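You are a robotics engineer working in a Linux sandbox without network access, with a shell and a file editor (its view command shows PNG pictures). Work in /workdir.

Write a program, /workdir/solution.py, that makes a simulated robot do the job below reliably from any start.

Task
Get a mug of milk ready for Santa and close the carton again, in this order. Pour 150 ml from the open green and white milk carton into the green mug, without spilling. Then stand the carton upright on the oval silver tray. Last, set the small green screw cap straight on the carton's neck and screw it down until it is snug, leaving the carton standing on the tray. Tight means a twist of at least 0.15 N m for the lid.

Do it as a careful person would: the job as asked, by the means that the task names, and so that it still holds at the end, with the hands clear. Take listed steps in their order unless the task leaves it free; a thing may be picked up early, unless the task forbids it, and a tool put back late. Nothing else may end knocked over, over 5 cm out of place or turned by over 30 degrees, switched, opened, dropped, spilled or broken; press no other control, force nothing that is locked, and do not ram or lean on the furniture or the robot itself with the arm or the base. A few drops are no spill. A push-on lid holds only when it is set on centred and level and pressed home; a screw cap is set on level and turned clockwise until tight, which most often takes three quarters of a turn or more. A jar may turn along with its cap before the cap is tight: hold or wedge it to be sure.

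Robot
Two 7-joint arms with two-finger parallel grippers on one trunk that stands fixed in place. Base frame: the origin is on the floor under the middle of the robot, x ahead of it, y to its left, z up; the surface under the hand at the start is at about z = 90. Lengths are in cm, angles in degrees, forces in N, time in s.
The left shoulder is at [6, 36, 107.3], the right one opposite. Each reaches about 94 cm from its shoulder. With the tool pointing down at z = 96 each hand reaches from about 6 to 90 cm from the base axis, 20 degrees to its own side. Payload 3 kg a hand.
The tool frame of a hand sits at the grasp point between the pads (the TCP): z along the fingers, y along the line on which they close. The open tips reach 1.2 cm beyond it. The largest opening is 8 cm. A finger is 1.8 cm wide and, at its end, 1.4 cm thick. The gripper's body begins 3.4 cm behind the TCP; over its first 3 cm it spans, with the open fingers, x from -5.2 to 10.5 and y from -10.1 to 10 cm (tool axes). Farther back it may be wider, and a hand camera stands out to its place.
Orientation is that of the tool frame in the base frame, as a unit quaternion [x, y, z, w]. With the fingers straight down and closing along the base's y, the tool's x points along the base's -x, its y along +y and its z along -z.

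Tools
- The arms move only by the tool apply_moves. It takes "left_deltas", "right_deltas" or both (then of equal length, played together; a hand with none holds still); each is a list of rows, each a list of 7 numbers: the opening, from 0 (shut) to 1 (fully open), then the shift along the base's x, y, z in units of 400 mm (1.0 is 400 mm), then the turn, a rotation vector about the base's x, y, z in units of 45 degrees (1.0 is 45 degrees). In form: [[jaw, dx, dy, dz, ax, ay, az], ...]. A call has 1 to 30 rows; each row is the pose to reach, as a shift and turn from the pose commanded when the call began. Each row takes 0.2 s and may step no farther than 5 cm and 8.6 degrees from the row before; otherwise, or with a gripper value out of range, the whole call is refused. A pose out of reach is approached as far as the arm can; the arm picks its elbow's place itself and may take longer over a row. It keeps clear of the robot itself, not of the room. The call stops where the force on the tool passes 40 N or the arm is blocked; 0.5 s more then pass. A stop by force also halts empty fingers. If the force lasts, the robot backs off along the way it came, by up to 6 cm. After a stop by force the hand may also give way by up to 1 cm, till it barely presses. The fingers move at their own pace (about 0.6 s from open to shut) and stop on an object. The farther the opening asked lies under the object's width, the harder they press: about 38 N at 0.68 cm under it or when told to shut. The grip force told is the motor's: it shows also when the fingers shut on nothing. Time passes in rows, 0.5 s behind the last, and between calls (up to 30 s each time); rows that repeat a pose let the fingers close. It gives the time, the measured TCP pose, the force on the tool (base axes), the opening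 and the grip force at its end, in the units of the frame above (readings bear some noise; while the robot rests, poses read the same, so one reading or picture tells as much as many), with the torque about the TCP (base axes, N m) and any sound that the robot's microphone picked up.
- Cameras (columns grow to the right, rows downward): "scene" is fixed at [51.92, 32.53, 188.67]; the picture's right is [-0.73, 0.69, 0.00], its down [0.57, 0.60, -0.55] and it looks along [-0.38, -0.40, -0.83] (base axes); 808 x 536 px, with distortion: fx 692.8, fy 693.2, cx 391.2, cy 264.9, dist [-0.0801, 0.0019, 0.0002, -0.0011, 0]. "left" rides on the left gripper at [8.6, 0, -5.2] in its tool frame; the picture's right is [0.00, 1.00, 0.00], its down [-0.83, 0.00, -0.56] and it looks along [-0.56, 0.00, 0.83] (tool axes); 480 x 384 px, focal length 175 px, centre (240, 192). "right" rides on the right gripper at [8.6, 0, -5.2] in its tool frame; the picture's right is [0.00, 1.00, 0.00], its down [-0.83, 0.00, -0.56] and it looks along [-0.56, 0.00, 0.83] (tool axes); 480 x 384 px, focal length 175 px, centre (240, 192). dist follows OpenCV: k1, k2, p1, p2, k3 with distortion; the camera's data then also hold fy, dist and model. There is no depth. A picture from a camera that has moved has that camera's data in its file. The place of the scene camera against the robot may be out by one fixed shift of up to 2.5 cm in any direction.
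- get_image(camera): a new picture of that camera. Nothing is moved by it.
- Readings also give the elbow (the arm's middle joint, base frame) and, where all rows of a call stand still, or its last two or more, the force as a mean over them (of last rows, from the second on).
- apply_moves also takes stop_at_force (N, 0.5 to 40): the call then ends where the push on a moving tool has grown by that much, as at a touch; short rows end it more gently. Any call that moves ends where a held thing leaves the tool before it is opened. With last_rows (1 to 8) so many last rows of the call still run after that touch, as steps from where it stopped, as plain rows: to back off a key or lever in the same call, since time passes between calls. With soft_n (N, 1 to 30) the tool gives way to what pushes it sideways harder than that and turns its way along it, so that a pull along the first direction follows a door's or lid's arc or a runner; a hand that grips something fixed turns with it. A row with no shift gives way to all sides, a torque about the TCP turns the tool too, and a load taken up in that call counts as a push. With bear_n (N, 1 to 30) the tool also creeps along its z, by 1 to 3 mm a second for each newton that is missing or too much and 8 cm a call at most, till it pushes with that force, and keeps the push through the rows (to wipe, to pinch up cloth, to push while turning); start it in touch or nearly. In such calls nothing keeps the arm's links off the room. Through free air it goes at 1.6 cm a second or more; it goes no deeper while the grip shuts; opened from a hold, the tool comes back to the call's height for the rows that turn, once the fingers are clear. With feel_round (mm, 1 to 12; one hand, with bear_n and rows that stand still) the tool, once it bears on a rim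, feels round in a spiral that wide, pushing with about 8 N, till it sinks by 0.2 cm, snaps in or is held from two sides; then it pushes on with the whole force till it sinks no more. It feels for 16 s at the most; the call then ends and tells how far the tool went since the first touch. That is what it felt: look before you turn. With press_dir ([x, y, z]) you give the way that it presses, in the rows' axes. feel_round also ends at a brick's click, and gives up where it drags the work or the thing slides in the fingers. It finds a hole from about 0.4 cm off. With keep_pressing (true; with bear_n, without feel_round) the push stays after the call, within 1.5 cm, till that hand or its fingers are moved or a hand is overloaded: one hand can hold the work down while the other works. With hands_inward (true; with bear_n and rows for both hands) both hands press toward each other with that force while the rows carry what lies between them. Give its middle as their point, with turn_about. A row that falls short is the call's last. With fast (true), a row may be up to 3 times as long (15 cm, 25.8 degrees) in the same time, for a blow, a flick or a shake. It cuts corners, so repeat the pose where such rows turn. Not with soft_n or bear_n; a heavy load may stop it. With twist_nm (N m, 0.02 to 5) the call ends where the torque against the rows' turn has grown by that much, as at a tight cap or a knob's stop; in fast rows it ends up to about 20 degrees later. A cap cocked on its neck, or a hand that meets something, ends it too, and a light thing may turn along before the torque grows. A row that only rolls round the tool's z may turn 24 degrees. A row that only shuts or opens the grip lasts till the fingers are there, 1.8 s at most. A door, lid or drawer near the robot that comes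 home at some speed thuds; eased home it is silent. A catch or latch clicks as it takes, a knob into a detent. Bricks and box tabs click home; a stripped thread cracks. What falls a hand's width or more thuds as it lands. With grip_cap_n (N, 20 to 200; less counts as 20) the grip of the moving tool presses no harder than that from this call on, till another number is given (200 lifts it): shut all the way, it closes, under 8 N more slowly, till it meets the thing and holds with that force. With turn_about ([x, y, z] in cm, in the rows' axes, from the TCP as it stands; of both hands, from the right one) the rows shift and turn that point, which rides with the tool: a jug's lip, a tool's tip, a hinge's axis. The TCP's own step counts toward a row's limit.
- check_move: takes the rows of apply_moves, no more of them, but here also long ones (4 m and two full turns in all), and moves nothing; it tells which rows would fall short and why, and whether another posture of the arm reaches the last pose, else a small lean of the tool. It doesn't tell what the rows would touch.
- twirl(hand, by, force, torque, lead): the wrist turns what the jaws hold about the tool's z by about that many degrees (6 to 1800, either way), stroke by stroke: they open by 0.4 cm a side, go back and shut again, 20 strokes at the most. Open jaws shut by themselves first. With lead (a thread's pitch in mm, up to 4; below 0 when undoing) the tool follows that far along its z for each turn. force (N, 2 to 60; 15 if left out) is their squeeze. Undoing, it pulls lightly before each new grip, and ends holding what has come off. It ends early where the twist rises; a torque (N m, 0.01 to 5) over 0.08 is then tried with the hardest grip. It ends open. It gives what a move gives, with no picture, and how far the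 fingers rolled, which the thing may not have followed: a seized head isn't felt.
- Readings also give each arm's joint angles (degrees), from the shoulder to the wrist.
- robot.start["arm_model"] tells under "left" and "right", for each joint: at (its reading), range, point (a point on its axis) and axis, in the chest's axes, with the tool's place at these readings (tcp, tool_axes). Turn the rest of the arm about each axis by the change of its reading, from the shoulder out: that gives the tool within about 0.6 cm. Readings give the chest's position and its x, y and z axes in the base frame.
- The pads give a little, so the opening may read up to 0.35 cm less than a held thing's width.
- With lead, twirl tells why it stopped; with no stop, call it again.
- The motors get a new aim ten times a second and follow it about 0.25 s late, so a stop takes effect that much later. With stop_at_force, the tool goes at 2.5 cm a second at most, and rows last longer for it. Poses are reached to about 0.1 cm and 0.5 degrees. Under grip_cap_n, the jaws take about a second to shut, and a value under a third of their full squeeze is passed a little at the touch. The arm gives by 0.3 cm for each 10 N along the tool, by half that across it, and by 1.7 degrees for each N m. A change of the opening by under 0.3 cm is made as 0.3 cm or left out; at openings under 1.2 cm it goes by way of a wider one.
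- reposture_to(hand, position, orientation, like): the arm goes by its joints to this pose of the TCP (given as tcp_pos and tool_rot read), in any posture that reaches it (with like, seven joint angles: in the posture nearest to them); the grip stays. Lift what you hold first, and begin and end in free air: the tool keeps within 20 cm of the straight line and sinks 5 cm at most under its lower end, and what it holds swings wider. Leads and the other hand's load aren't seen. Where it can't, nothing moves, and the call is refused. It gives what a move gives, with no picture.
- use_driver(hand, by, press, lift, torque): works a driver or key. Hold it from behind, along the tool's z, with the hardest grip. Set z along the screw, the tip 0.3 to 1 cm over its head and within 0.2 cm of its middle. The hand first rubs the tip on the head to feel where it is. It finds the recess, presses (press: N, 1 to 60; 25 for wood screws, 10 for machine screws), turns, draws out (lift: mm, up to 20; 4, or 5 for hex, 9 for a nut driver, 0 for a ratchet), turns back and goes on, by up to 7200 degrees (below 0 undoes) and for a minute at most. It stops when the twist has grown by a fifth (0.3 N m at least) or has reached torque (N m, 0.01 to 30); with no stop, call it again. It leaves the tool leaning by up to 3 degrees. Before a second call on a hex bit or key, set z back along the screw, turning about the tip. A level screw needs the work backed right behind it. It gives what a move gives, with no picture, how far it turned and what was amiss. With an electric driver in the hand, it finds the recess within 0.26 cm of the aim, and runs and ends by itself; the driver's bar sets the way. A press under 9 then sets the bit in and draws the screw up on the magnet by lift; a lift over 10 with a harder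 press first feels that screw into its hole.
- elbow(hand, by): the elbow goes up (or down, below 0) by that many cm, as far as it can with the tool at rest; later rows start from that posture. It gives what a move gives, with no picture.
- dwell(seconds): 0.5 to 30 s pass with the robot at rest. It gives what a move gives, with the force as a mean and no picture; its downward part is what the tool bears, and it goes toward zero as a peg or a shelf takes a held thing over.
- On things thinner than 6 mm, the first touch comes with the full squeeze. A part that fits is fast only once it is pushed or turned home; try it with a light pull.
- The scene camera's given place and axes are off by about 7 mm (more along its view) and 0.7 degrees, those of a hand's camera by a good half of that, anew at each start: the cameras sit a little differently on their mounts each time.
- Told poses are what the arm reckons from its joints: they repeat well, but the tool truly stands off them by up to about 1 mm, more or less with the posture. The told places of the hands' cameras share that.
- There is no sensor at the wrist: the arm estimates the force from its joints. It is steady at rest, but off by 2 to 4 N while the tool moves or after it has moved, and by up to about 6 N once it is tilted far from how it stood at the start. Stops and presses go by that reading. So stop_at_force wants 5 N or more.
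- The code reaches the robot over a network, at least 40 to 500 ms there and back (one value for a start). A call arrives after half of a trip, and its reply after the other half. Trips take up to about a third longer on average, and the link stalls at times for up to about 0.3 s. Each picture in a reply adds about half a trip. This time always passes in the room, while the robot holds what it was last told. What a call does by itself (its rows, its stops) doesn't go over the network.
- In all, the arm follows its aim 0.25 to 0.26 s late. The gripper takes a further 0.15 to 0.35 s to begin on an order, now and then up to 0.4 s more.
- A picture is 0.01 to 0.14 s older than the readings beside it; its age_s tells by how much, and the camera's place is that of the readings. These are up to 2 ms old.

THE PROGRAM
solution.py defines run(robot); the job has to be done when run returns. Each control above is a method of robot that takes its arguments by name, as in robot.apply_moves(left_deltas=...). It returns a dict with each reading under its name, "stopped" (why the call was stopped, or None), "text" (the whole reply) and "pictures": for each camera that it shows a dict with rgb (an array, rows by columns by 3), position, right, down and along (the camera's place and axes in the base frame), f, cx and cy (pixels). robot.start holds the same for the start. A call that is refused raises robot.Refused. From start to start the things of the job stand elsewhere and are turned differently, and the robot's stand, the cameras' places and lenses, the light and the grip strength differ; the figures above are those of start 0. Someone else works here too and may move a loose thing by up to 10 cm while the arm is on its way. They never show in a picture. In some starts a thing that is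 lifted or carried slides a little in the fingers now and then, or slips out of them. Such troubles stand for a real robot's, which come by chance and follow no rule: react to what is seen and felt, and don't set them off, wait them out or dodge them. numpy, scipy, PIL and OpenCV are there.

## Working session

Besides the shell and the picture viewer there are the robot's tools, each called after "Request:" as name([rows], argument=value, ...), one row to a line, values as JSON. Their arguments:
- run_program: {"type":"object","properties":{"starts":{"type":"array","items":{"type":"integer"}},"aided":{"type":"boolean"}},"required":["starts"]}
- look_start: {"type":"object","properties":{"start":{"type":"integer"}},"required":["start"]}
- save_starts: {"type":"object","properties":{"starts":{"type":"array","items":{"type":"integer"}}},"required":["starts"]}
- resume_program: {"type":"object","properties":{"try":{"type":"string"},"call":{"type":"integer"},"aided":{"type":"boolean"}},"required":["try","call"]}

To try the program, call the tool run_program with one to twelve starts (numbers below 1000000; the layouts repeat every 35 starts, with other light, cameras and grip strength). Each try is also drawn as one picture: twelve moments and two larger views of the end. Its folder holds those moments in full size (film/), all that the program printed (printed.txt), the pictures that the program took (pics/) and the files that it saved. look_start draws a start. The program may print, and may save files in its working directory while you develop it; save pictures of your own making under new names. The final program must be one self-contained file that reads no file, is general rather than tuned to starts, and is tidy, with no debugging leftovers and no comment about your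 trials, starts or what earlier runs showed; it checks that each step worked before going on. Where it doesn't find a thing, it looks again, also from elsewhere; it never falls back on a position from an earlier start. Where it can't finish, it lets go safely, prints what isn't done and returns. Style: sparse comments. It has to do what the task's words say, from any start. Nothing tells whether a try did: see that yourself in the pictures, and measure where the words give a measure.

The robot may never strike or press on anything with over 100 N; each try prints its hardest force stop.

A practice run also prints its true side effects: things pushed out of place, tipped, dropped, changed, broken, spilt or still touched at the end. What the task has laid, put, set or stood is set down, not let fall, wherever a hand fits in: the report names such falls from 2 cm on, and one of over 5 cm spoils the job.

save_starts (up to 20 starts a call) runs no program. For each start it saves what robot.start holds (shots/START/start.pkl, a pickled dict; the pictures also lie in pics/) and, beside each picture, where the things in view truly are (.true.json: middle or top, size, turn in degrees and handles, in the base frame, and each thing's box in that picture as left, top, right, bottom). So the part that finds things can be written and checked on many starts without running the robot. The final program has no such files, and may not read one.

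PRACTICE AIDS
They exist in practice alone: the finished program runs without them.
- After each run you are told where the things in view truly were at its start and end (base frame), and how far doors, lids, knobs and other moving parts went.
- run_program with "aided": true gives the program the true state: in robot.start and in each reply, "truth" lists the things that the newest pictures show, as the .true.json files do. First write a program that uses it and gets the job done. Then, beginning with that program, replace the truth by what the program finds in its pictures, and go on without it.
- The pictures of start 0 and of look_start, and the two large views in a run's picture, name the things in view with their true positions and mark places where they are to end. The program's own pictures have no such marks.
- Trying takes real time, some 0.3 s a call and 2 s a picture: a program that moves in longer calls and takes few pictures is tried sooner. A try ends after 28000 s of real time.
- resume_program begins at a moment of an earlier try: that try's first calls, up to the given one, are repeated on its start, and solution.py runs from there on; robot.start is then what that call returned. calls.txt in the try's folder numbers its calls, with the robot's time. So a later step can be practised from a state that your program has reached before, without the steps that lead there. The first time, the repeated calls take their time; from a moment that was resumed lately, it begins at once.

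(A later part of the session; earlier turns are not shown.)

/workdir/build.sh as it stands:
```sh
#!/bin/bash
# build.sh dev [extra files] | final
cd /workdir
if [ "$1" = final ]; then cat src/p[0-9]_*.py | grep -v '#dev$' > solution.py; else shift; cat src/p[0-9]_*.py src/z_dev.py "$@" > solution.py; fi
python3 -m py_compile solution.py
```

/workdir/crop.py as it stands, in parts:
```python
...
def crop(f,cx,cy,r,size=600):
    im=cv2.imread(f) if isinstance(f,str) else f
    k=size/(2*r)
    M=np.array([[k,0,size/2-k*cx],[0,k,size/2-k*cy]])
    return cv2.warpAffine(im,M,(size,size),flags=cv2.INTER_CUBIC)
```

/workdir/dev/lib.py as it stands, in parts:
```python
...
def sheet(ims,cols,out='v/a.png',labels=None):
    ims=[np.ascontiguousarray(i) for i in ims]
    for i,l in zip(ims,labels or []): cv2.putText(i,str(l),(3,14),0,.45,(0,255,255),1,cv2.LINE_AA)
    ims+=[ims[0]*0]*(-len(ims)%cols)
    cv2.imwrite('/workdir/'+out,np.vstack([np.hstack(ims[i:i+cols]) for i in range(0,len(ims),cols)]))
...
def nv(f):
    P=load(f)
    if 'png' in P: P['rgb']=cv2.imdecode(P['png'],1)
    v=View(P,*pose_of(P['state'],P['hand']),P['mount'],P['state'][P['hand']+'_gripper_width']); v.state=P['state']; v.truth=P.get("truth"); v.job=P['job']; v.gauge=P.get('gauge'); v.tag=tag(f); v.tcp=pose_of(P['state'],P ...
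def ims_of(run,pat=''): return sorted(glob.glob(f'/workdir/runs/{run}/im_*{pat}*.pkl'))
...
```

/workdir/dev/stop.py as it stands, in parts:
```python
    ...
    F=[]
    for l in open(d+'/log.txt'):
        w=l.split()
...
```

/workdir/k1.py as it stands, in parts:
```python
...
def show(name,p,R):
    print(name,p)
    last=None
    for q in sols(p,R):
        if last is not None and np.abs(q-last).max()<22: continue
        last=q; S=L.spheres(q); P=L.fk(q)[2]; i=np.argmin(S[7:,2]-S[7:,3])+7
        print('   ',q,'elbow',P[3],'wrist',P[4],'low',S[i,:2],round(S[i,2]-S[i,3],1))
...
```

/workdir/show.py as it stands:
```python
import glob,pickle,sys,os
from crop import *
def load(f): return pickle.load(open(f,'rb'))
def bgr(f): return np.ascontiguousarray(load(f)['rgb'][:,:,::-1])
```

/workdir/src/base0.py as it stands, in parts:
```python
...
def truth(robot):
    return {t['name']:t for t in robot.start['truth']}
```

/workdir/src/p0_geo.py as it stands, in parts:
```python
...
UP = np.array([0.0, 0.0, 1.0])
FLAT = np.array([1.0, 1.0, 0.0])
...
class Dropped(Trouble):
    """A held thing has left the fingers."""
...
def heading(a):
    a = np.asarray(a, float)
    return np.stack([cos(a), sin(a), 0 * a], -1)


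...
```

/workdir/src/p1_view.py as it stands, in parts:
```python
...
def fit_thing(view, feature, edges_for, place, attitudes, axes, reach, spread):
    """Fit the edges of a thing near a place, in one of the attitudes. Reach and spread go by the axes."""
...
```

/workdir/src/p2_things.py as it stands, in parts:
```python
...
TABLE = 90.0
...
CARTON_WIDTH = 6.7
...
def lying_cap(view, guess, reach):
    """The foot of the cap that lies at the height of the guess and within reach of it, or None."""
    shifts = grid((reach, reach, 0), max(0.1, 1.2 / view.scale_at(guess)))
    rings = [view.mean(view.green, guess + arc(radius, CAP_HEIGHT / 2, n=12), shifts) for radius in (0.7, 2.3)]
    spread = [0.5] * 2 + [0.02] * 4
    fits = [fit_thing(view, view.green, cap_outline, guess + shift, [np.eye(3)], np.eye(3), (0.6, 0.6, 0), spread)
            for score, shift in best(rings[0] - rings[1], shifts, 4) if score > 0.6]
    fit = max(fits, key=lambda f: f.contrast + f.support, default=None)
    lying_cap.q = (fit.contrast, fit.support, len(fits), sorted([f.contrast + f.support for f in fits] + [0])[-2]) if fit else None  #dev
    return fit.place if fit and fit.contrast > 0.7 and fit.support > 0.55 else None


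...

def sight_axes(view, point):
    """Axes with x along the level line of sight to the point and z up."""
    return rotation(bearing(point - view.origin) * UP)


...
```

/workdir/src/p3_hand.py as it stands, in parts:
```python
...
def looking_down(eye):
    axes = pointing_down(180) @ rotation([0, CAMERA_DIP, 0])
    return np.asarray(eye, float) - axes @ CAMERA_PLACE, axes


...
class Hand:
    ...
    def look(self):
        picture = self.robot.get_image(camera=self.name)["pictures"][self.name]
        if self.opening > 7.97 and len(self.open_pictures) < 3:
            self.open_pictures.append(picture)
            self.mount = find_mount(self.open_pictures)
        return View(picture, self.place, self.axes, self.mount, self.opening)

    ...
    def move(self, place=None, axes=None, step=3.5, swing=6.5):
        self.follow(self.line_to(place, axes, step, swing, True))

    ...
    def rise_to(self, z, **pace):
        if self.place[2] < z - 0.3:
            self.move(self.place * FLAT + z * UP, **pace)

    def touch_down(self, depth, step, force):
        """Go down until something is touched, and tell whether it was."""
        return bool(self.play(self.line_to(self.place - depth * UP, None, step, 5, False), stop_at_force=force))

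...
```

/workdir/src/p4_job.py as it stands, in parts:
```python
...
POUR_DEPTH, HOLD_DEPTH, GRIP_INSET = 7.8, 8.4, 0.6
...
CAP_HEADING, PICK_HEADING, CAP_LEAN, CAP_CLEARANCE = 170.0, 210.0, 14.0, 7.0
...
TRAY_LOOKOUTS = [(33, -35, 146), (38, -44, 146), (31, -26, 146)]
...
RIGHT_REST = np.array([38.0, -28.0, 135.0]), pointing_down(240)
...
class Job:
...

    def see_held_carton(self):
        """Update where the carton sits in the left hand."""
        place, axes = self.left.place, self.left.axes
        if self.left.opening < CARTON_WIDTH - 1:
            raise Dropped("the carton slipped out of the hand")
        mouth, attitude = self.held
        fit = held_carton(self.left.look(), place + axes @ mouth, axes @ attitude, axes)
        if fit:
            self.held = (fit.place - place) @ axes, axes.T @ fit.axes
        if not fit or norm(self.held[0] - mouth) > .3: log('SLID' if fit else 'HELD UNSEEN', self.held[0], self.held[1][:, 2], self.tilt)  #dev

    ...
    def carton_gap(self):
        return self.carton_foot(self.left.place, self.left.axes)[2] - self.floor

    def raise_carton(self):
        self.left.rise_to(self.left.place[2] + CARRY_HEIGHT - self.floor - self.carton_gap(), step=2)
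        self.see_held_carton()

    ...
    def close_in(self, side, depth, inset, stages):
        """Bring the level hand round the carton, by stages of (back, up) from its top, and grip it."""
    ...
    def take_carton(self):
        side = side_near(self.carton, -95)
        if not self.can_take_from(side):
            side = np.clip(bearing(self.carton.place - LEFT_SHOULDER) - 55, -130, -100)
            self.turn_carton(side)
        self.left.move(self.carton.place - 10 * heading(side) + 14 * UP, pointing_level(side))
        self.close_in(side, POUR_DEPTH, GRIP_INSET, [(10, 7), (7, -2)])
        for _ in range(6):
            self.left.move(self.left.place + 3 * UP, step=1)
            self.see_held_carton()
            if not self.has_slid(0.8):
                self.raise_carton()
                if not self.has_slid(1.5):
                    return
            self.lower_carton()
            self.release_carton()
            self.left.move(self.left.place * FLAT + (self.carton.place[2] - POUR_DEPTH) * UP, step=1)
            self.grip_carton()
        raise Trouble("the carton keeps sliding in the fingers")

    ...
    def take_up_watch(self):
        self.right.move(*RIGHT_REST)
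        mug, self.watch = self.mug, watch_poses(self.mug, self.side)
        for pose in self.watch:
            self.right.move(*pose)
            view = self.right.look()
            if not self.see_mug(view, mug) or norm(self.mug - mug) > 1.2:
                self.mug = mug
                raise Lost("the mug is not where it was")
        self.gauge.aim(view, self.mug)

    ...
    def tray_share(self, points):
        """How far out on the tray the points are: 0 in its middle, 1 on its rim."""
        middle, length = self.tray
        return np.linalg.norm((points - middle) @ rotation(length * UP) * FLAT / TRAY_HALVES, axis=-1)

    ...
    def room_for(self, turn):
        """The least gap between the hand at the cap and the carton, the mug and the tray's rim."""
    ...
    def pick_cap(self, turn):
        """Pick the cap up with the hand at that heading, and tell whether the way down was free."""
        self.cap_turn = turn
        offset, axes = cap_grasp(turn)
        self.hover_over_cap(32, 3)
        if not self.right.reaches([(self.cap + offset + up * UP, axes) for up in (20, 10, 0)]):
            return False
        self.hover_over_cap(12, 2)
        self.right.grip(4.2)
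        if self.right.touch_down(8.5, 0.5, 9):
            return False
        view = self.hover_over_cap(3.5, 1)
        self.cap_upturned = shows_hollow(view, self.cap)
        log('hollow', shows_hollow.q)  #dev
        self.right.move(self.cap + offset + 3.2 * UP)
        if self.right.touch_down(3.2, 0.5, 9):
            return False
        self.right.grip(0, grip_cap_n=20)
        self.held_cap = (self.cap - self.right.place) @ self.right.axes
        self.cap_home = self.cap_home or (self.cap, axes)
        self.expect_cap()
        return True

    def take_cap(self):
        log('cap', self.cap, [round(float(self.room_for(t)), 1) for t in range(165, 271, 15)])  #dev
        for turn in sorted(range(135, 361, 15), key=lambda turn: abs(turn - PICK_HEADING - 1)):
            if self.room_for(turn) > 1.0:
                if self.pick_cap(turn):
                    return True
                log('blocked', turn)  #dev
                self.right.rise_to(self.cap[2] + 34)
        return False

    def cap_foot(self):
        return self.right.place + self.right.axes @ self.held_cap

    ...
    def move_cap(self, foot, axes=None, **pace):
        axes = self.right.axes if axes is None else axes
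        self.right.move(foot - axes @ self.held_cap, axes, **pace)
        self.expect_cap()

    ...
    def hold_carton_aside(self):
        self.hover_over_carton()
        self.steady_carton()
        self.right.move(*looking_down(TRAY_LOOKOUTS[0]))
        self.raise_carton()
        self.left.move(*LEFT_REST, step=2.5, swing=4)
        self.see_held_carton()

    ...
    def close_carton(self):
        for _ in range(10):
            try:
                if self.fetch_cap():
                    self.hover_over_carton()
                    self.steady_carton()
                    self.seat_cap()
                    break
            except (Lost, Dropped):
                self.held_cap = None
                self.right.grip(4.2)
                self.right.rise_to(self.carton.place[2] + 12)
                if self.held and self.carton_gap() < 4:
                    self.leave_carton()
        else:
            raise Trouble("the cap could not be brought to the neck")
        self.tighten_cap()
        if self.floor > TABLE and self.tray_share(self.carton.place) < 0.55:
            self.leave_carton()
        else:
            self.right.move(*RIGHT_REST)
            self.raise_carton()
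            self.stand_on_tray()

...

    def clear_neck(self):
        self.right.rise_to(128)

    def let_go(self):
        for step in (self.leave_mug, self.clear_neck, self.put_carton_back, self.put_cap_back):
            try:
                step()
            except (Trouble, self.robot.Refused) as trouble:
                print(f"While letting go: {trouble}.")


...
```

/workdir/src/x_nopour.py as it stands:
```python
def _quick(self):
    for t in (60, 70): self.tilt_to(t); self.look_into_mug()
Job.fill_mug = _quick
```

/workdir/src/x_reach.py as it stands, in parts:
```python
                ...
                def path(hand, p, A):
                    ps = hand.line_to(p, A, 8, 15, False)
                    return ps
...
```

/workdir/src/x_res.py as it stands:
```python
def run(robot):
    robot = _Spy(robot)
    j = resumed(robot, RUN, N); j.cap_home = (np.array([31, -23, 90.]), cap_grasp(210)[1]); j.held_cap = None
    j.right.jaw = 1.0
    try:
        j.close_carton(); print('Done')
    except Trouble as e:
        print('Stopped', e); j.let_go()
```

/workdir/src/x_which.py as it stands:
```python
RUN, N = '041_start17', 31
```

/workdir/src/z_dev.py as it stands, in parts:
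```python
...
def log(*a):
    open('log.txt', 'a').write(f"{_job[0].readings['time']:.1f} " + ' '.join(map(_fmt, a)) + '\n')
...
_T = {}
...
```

View /workdir/v/a.png

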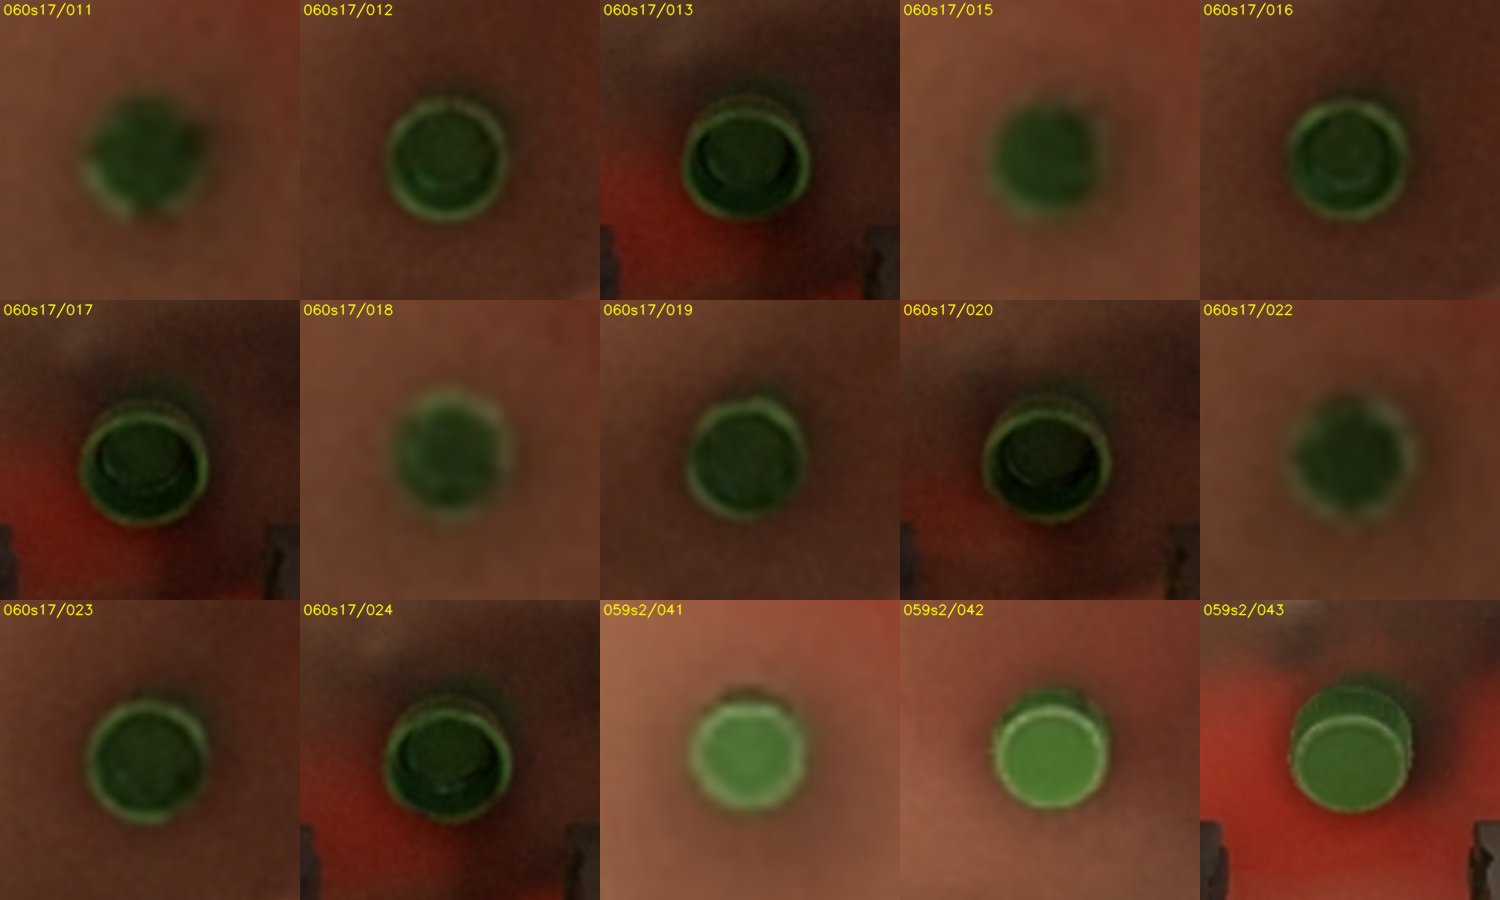

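```bash
cd /workdir; grep -H -A1 "SLID\|left hand held slipped\|carton slipped" runs/*/log.txt | grep -v "^--" | sed 's/runs\///; s/\/log.txt//' | cut -c1-140 | grep -B0 "SLID\|slipped" | head -70
```

```text
025_start17:50.5 SLID [4.88 0.   0.58]
--
025_start17:140.1 SLID [7.01 0.02 0.67]
--
025_start2:28.2 SLID [5.06 0.06 0.36]
--
025_start2:83.5 SLID [7.35 0.03 0.34]
--
025_start21:31.3 SLID [6.32 0.03 0.58]
--
028_start105:77.4 SLID [7.33 0.04 0.84]
--
028_start108:92.5 SLID [7.49 0.03 1.06]
--
028_start131:91.2 SLID [7.21 0.02 0.68]
--
028_start132:78.2 SLID [7.25 0.04 0.91]
--
029_start121:60.1 SLID [7.46 0.01 0.86] [1.   0.   0.03] 0.00
--
030_start140:78.5 SLID [7.18 0.   1.15] [1.   0.   0.03] 0
--
030_start140:119.5 SLID [6.73 0.01 1.34] [1.   0.   0.05] 0
--
030_start148:33.4 SLID [5.44 0.01 0.51] [1.   0.   0.01] 0.00
--
030_start148:121.6 SLID [7.5  0.02 0.61] [ 1.   -0.    0.03] 0
--
031_start151:35.0 SLID [ 7.66 -0.01  1.05] [1.   0.   0.06] 0.00
--
031_start159:74.0 SLID [7.62 0.04 1.13] [1.   0.   0.07] 0
--
031_start160:38.8 SLID [7.03 0.02 0.7 ] [ 1.    0.   -0.01] 0.00
--
031_start160:83.3 SLID [6.73 0.02 0.72] [ 1.    0.   -0.01] 0
--
031_start163:28.7 SLID [4.73 0.06 0.86] [ 1.   -0.   -0.01] 0.00
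--
031_start163:37.6 SLID [5.38 0.09 0.79] [ 1.    0.   -0.02] 0.00
--
031_start163:46.5 SLID [7.76 0.15 0.84] [ 1.    0.   -0.01] 0.00
--
031_start163:93.7 SLID [7.07 0.04 1.27] [1.   0.01 0.03] 0
--
031_start167:29.4 SLID [4.87 0.05 0.8 ] [ 1.   -0.   -0.02] 0.00
--
031_start167:38.2 SLID [7.71 0.13 0.76] [ 1.    0.01 -0.02] 0.00
--
031_start167:84.7 SLID [6.93 0.05 1.31] [1.   0.01 0.04] 0
--
031_start169:68.2 SLID [7.01 0.04 0.77] [ 1.   -0.   -0.03] 0
--
033_start121:105.1 SLID [7.27 0.01 0.73] [1.   0.   0.02] 0
--
033_start121:109.2 SLID [7.18 0.01 1.04] [1.   0.   0.05] 0
--
033_start159:74.0 SLID [7.67 0.05 1.08] [1.   0.   0.06] 0
--
033_start163:28.1 SLID [6.1  0.   0.69] [ 1.   -0.   -0.02] 0.00
--
033_start163:37.8 SLID [7.75 0.01 0.75] [ 1.   -0.   -0.01] 0.00
--
033_start167:33.8 SLID [7.59 0.02 1.22] [1.   0.   0.04] 0.00
--
033_start171:29.3 SLID [ 5.03 -0.    0.7 ] [ 1.   -0.   -0.01] 0.00
--
033_start171:37.9 SLID [7.71 0.02 0.54] [ 1.   -0.   -0.01] 0.00
--
033_start183:26.4 SLID [5.52 0.02 0.57] [1.   0.01 0.  ] 0.00
--
```

```bash
cd /workdir; python3 - <<'EOF'
p='src/p4_job.py'; s=open(p).read()
def rep(a,b):
    global s
    assert s.count(a)==1,(s.count(a),a)
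    s=s.replace(a,b)
rep('''        self.close_in(side, POUR_DEPTH, GRIP_INSET, [(10, 7), (7, -2)])
        for _ in range(6):
''','''        self.close_in(side, POUR_DEPTH, GRIP_INSET, [(10, 7), (7, -2)])
        self.lift_carton()

    def lift_carton(self):
        """Lift the gripped carton. Where it slides in the fingers, set it down and grip it anew."""
        for _ in range(6):
''')
rep('''        self.right.move(*looking_down(TRAY_LOOKOUTS[0]))
        self.raise_carton()
''','''        self.right.move(*looking_down(TRAY_LOOKOUTS[0]))
        self.lift_carton()
''')
rep('''            self.right.move(*RIGHT_REST)
            self.raise_carton()
''','''            self.right.move(*RIGHT_REST)
            self.lift_carton()
''')
rep('''        if self.right.touch_down(3.2, 0.5, 9):
            return False
''','''        if self.right.touch_down(3.2, 0.5, 9) and self.right.place[2] > self.cap[2] + offset[2] + 0.3:
            return False
''')
rep('''                if self.held and self.carton_gap() < 4:
''','''                if self.held and (self.carton_gap() < 4 or not self.holds_carton()):
''')
rep('''    def see_held_carton(self):
        """Update where the carton sits in the left hand."""
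        place, axes = self.left.place, self.left.axes
        if self.left.opening < CARTON_WIDTH - 1:
''','''    def holds_carton(self):
        return self.left.opening > CARTON_WIDTH - 1

    def see_held_carton(self):
        """Update where the carton sits in the left hand."""
        place, axes = self.left.place, self.left.axes
        if not self.holds_carton():
''')
rep('''    def clear_neck(self):
        self.right.rise_to(128)
''','''    def make_way(self):
        self.right.rise_to(137)
''')
rep("self.clear_neck,","self.make_way,")
open(p,'w').write(s)
p='src/p2_things.py'; s=open(p).read()
rep("fit.contrast > 0.7 and fit.support > 0.55 else None","fit.contrast > 0.7 and fit.support > (0.55 if reach > 2 else 0.35) else None")
open(p,'w').write(s)
EOF
./build.sh dev src/x_which.py src/x_res.py
```

```text
(no output)
```

Request:
resume_program(try="041_start17", call=120, aided=true)

```text
start 17: the program ran to its end; ended at 434 s after 128 calls; force stops 0; side effects: milk/cap was dropped, not set down; picture: runs/061_start17/film.png
truly, at the start (base frame, cm): milk carton middle [34.9, -3.3, 101.6], turned 128.0 degrees; mug middle [36.1, 16.3, 94.7], turned -137.0 degrees; silver tray middle [32.4, -43.8, 91.7], turned -80.0 degrees; table lamp middle [34.9, -64.8, 107.5], turned -90.0 degrees
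truly, at the end (base frame, cm): milk carton middle [32.0, -41.2, 103.6], turned 170.0 degrees; mug middle [36.1, 16.3, 94.7], turned -137.0 degrees; silver tray middle [32.4, -44.2, 91.7], turned -82.0 degrees; berry sprig middle [45.9, -18.5, 92.7], turned -80.0 degrees; lid middle [61.7, -12.3, 91.4], turned 171.0 degrees; table lamp middle [34.9, -64.8, 107.5], turned -90.0 degrees; left sideboard drawer middle [47.2, -3.6, 76.1], slid to 0.0 (shut 0.0, open 34.0)
truly, parts that move: left sideboard drawer slides from 0 (shut) to 340 (open) mm: 0 at the start, 0 to 0 on the way, 0 at the end; wide sideboard drawer slides from 0 (shut) to 340 (open) mm: 0 at the start, 0 to 0 on the way, 0 at the end
Stopped the cap was not found
```

```bash
cd /workdir; cut -c1-210 runs/061_start17/log.txt; echo "RUN, N = '041_start200', 28" > src/x_which.py; ./build.sh dev src/x_which.py src/x_res.py
```

```text
222.6 tray [-0.05 -0.04  0.  ] (0.72 0.58 0.93)
225.1 tray [ 0.19 -0.58  0.  ] (0.68 0.46 1.00)
228.6 tray [-0.12  0.79  0.  ] (0.62 0.64 1.00)
228.6 cap [ 31.93 -34.75  91.93] (-4.20 -4.30 -2.90 -1.40 -1.60 -3.20 -4.90 -6.60)
242.8 done steady_carton 7 0
254.4 SLID [7.74 0.03 1.06] [ 1.   -0.    0.03] 0
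256.9 tray [-0.13 -0.16  0.  ] (0.76 0.62 0.94)
256.9 cap [ 31.89 -34.84  91.93] (1.40 1.70 2.00 2.30 2.70 3.00 2.90 2.30)
270.2 hollow 0.55
271.6 STOP stopped in row 7 (right hand): the force on the tool changed by as much as was asked; the commanded pose now l
274.0 done pick_cap 14 0
274.0 blocked 210
288.7 TROUBLE hover_over_cap Lost('the cap is not where it was') (1184) [ 41.98   3.02 120.  ] [ 32.11 -34.63  96.88] 6.70 4.19
296.3 tray [-0.04  0.03  0.  ] (0.77 0.60 1.00)
296.3 cap [ 31.93 -34.78  91.93] (1.50 1.70 2.00 2.30 2.70 3.00 2.90 2.30)
309.1 hollow 0.49
310.4 STOP stopped in row 7 (right hand): the force on the tool changed by as much as was asked; the commanded pose now l
312.8 done pick_cap 21 0
312.8 blocked 210
327.7 hollow 0.50
333.0 done pick_cap 24 0
341.1 tray [-0.06 -0.04  0.  ] (0.71 0.65 1.00)
349.2 STOP stopped in row 14 (left hand): the force on the tool changed by as much as was asked; the commanded pose now l
352.7 stood 0.02
360.4 done stand_on_tray 28 0
360.4 STOP stopped in row 8 (right hand): the held thing left the tool; the commanded pose is now the measured one
362.4 TROUBLE move_cap Dropped('what the right hand held slipped out') (1230 692 695 678) [ 42.     2.96 119.98] [ 37.25 -29.88 132.87] 7.99 0.00
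362.4 TRUTH lid (61.70 -12.30 91.40) 171.00 90
366.6 tray [ 0.02 -0.12  0.  ] (0.71 0.50 1.00)
369.1 tray [ 0.37 -0.51  0.  ] (0.66 0.38 1.00)
372.6 tray [-0.31  0.59  0.  ] (0.63 0.64 1.00)
375.4 tray [-0.05 -0.02  0.  ] (0.68 0.59 0.82)
389.4 done steady_carton 36 0
401.1 SLID [8.   0.04 1.08] [1.   0.   0.03] 0
403.6 tray [ 0.03 -0.27  0.  ] (0.77 0.50 1.00)
406.5 tray [0.   0.37 0.  ] (0.70 0.69 1.00)
409.3 tray [-0.06 -0.18  0.  ] (0.74 0.67 0.81)
409.3 TROUBLE fetch_cap Trouble('the cap was not found') (1369) [ 42.02   2.96 119.99] [ 28.13 -40.01 130.87] 6.71 4.23
420.9 STOP stopped in row 14 (left hand): the force on the tool changed by as much as was asked; the commanded pose now l
```

Request:
resume_program(try="041_start200", call=110, aided=true)

```text
start 200: the program ran to its end; ended at 444 s after 107 calls; force stops 0; side effects: none; picture: runs/062_start200/film.png
truly, at the start (base frame, cm): milk carton middle [32.5, -13.5, 101.6], turned 54.0 degrees; mug middle [35.9, 1.2, 94.7], turned 17.0 degrees; silver tray middle [32.4, -43.8, 91.7], turned -80.0 degrees; table lamp middle [34.9, -64.8, 107.5], turned -90.0 degrees; berry sprig middle [45.9, -18.5, 92.7], turned -80.0 degrees; fir garland middle [63.2, -50.2, 103.3], turned -90.0 degrees
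truly, at the end (base frame, cm): milk carton middle [31.7, -41.7, 103.6], turned 80.0 degrees; mug middle [35.9, 1.2, 94.7], turned 17.0 degrees; silver tray middle [32.3, -44.1, 91.7], turned -81.0 degrees; lid middle [31.7, -41.7, 115.0], turned 2.0 degrees; berry sprig middle [45.9, -18.5, 92.7], turned -80.0 degrees; table lamp middle [34.9, -64.8, 107.5], turned -90.0 degrees
truly, parts that move: left sideboard drawer slides from 0 (shut) to 340 (open) mm: 0 at the start, 0 to 0 on the way, 0 at the end
Done
```

```bash
cd /workdir; cut -c1-210 runs/062_start200/log.txt
```

```text
215.8 tray [0.04 0.05 0.  ] (0.70 0.51 1.00)
215.8 cap [ 31.45 -34.88  91.93] (-3.80 -4.20 -3.00 -1.70 -1.70 -2.90 -4.60 -6.30)
231.3 done steady_carton 5 0
246.0 tray [-0.09 -0.05  0.  ] (0.79 0.51 1.00)
246.0 cap [ 31.32 -34.85  91.93] (1.80 2.00 2.20 2.40 2.70 2.90 3.20 2.70)
261.0 hollow 0.45
267.2 done pick_cap 12 0
275.2 tray [ 0.06 -0.05  0.  ] (0.68 0.69 1.00)
283.9 STOP stopped in row 14 (left hand): the force on the tool changed by as much as was asked; the commanded pose now l
287.5 stood -0.01
295.1 done stand_on_tray 16 0
312.6 handover 2.63 2.63 (1.00 2.10 0.40) (2.90 2.80 1.20)
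322.7 TRUTH lid (30.90 -23.00 124.20) -51.00 0
327.3 TRUTH lid (30.90 -23.00 92.40) -51.00 0
330.5 TRUTH lid (30.90 -23.10 90.60) -51.00 0
330.5 STOP stopped in row 10 (left hand): the force on the tool changed by as much as was asked; the commanded pose now l
347.8 tray [-0.15 -0.27  0.  ] (0.73 0.47 1.00)
347.8 cap [ 30.79 -23.1   90.  ] (0.30 0.30 0.50 1.10 1.90 2.60 3.30 4.10)
361.2 hollow 0.06
367.4 done pick_cap 21 0
385.6 done steady_carton 25 0
387.4 neck (0.81 -0.09 0.02 0.10)
389.6 line -0.07 -0.11 0.80 -3.35 (0.94 0.94)
392.0 line 0.04 -0.04 0.35 -0.37 (0.96 0.94)
392.0 STOP stopped in row 12 (right hand): the force on the tool changed by as much as was asked; the commanded pose now 
396.1 height (-0.44 0)
396.1 done seat_cap 30 0
429.9 twirl the twist at the wrist rose to the torque asked for 259.00 [-0.02  0.07  0.61]
433.4 height (-0.76 1) 0.44
435.9 done tighten_cap 31 0
```

```bash
cd /workdir/dev; cat > u6.py <<'EOF'
from lib import *
ims=[];labs=[]
for r,ns in (('061_start17',(24,25,27)),('062_start200',(12,13,15))):
    fs=ims_of(r)
    for n in ns:
        f=fs[n-1]; v=nv(f); P=load(f); rgb=cv2.imdecode(P['png'],1)
        t=v.truth['lid']; p,A=v.tcp; print(v.tag,os.path.basename(f),(np.array(t['centre'])-p)@A,t['tilt'],v.state['right_gripper_width'],v.job['held_cap'])
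        ims.append(crop(np.ascontiguousarray(rgb[:,:,::-1]),240,250,70,500)); labs.append(v.tag)
sheet(ims,3,labels=labs)
EOF
python3 u6.py
```

```text
061s17/024 im_024_pick_cap.hover_over_cap.pkl [-0.882  0.018  4.356] 180 4.19 None
061s17/025 im_025_stand_on_tray.find_tray.pkl [-0.291 -0.07   1.567] 164 2.57 [-0.459  0.014  1.719]
061s17/027 im_027_fetch_cap.stand_on_tray.pkl [-0.288 -0.06   1.545] 164 2.57 [-0.459  0.014  1.719]
062s200/012 im_012_pick_cap.hover_over_cap.pkl [-0.981 -0.063  4.27 ] 180 4.18 None
062s200/013 im_013_stand_on_tray.find_tray.pkl [-0.114  0.002  1.099] 160 2.63 [-0.471 -0.033  1.645]
062s200/015 im_015_fetch_cap.stand_on_tray.pkl [-0.092  0.012  1.089] 160 2.63 [-0.471 -0.033  1.645]
```

View /workdir/v/a.png

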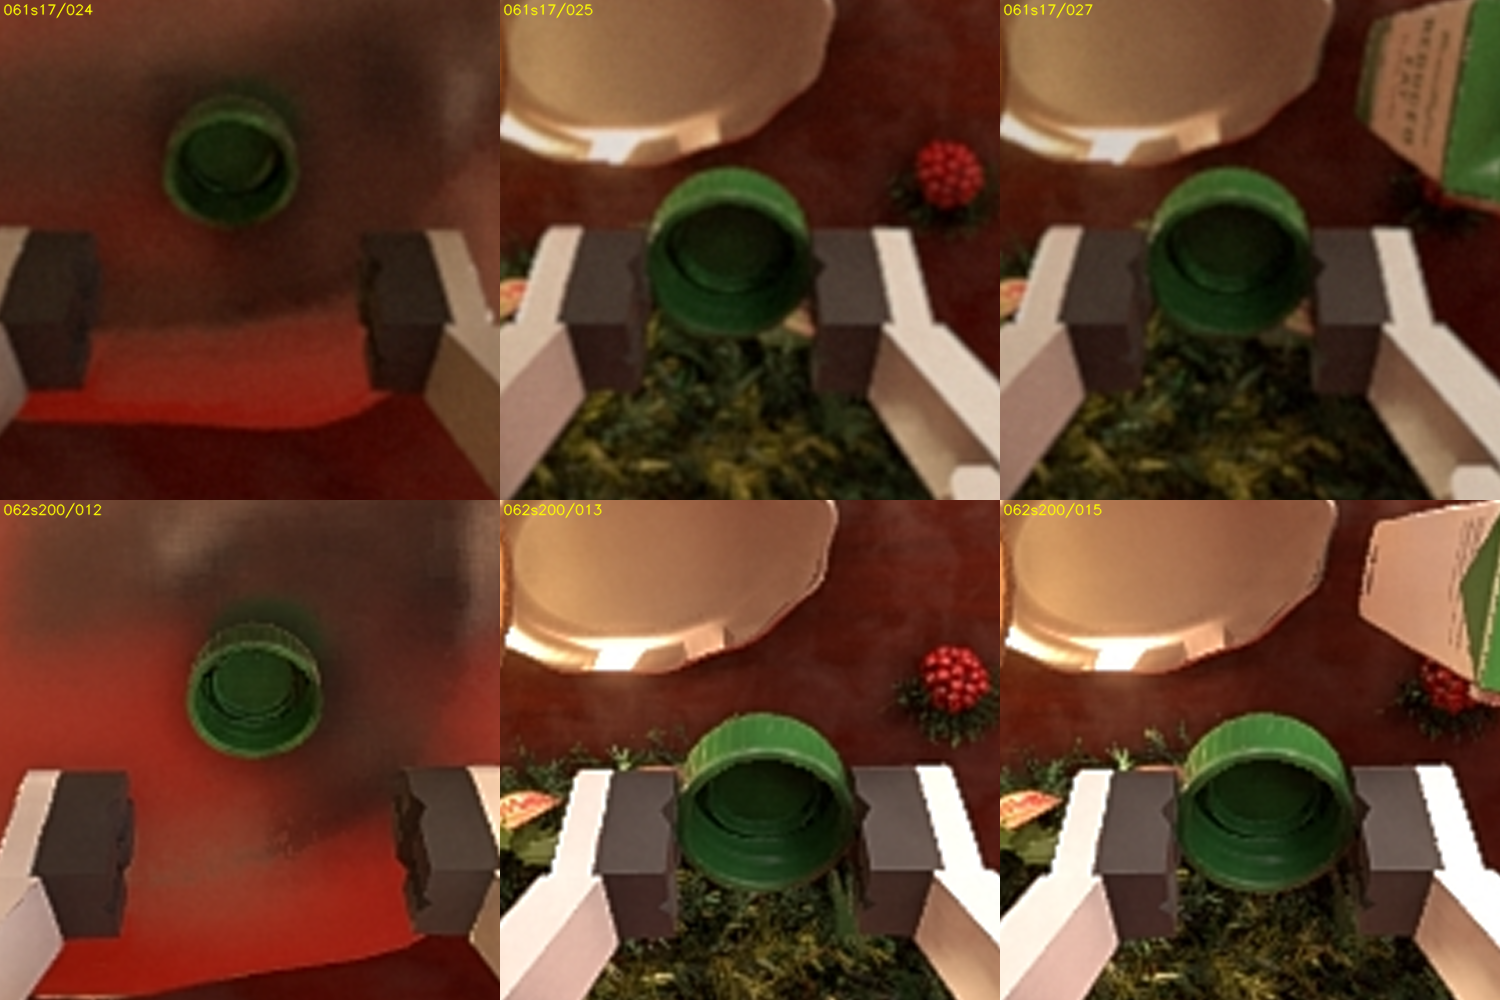

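```bash
cd /workdir; awk '$2>235 && $2<258' runs/059_start2/calls.txt; cat > src/x_seat.py <<'EOF'
def run(robot):
    r = robot.get_image(camera='right')
    t = [t for t in r['truth'] if t['name'] == 'lid']
    S = dict(robot.start); S.update(r)
    A = Rotation.from_quat(S['right_tool_rot']).as_matrix()
    print(S['right_tcp_pos'], S['right_gripper_width'], t and ((np.array(t[0]['centre']) - S['right_tcp_pos']) @ A, t[0]['tilt']))
EOF
./build.sh dev src/x_seat.py
```

```text
119 235.2 s get_image
120 235.4 s check_move
121 237.7 s apply_moves
122 237.9 s get_image
123 239.4 s apply_moves
124 243.5 s apply_moves
125 244.3 s apply_moves
126 244.5 s get_image
127 245.4 s apply_moves
128 247.5 s apply_moves
129 249.8 s apply_moves
130 252.8 s apply_moves
131 254.6 s apply_moves
132 256.5 s apply_moves
```

Request:
resume_program(try="056_start1041", call=161, aided=true)

```text
start 1041: the program ran to its end; ended at 204 s after 1 calls; force stops 0; side effects: milk/cap is still touched; picture: runs/063_start1041/film.png
truly, at the start (base frame, cm): milk carton middle [29.9, -16.1, 101.6], turned 12.0 degrees; mug middle [36.3, -3.8, 94.7], turned 95.0 degrees; silver tray middle [32.4, -43.8, 91.7], turned -80.0 degrees; table lamp middle [34.9, -64.8, 107.5], turned -90.0 degrees; berry sprig middle [45.9, -18.5, 92.7], turned -80.0 degrees
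truly, at the end (base frame, cm): milk carton middle [32.0, -40.3, 103.6], turned -10.0 degrees; mug middle [36.3, -3.8, 94.7], turned 95.0 degrees; silver tray middle [32.4, -43.8, 91.7], turned -80.0 degrees; lid middle [31.0, -23.0, 122.1], turned -86.0 degrees; berry sprig middle [45.9, -18.5, 92.7], turned -80.0 degrees; left sideboard drawer middle [47.2, -3.6, 76.1], slid to 0.0 (shut 0.0, open 34.0)
truly, parts that move: left sideboard drawer slides from 0 (shut) to 340 (open) mm: 0 at the start, 0 to 0 on the way, 0 at the end; wide sideboard drawer slides from 0 (shut) to 340 (open) mm: 0 at the start, 0 to 0 on the way, 0 at the end
[31.03, -23.0, 123.63] 2.61 (array([-0.36,  0.02,  1.49]), 1)
```

```bash
cd /workdir; python3 - <<'EOF'
p='src/p4_job.py'; s=open(p).read()
def rep(a,b):
    global s
    assert s.count(a)==1,(s.count(a),a)
    s=s.replace(a,b)
rep('''    def take_cap(self):
''','''    def lift_cap(self):
        """Lift the gripped cap. Where it slides in the fingers, set it down again."""
        start, seat = self.right.place, cap_sag(self.right.look(), self.cap_foot())
        log('sag0', seat, cap_sag.q)  #dev
        for height in (self.cap[2] + 3, self.carton.place[2] + CAP_CLEARANCE):
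            self.move_cap(self.cap * FLAT + height * UP)
            sag = cap_sag(self.right.look(), self.cap_foot())
            log('sag', sag, cap_sag.q, self.right.place[2] - _T['lid']['centre'][2] if 'lid' in _T else None, self.right.opening)  #dev
            if sag - seat > 0.2:
                self.right.move(start + 1.5 * UP)
                self.right.touch_down(1.5, 0.25, 6)
                raise Dropped("the cap has slid in the fingers")

    def cap_turns(self):
        """Headings for the hand at the cap, the best first. On the tray, the fingers keep off its slope."""
        turns = sorted(range(135, 361, 15), key=lambda turn: abs(turn - PICK_HEADING - 1))
        if self.cap[2] > TABLE + 1:
            turns.sort(key=lambda turn: max(0.65, *self.tray_share(self.cap + 3.5 * heading([turn - 90, turn + 90]))))
        return [turn for turn in turns if self.room_for(turn) > 1.0]

    def take_cap(self):
''')
rep('''        for turn in sorted(range(135, 361, 15), key=lambda turn: abs(turn - PICK_HEADING - 1)):
            if self.room_for(turn) > 1.0:
                if self.pick_cap(turn):
                    return True
                log('blocked', turn)  #dev
                self.right.rise_to(self.cap[2] + 34)
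''','''        for turn in self.cap_turns():
            if self.pick_cap(turn):
                self.lift_cap()
                return True
            log('blocked', turn)  #dev
            self.right.rise_to(self.cap[2] + 34)
''')
rep("self.cap[2] + offset[2] + 0.3:","self.cap[2] + offset[2] + 0.2:")
open(p,'w').write(s)
p='src/p2_things.py'; s=open(p).read()
rep('''def sight_axes(view, point):''','''def cap_sag(view, foot):
    """How far under the given place the cap hangs in the fingers; NaN if it does not show."""
    spread = (0.05, 0.05, 0.3, 0.02, 0.02, 0.02)
    fit = fit_thing(view, view.green, cap_outline, foot, [np.eye(3)], np.eye(3), (0, 0, 0.9), spread)
    cap_sag.q = fit.contrast, fit.support  #dev
    return foot[2] - fit.place[2] if fit.contrast > 0.5 else np.nan


def sight_axes(view, point):''')
open(p,'w').write(s)
EOF
./build.sh dev src/x_nopour.py
```

```text
(no output)
```

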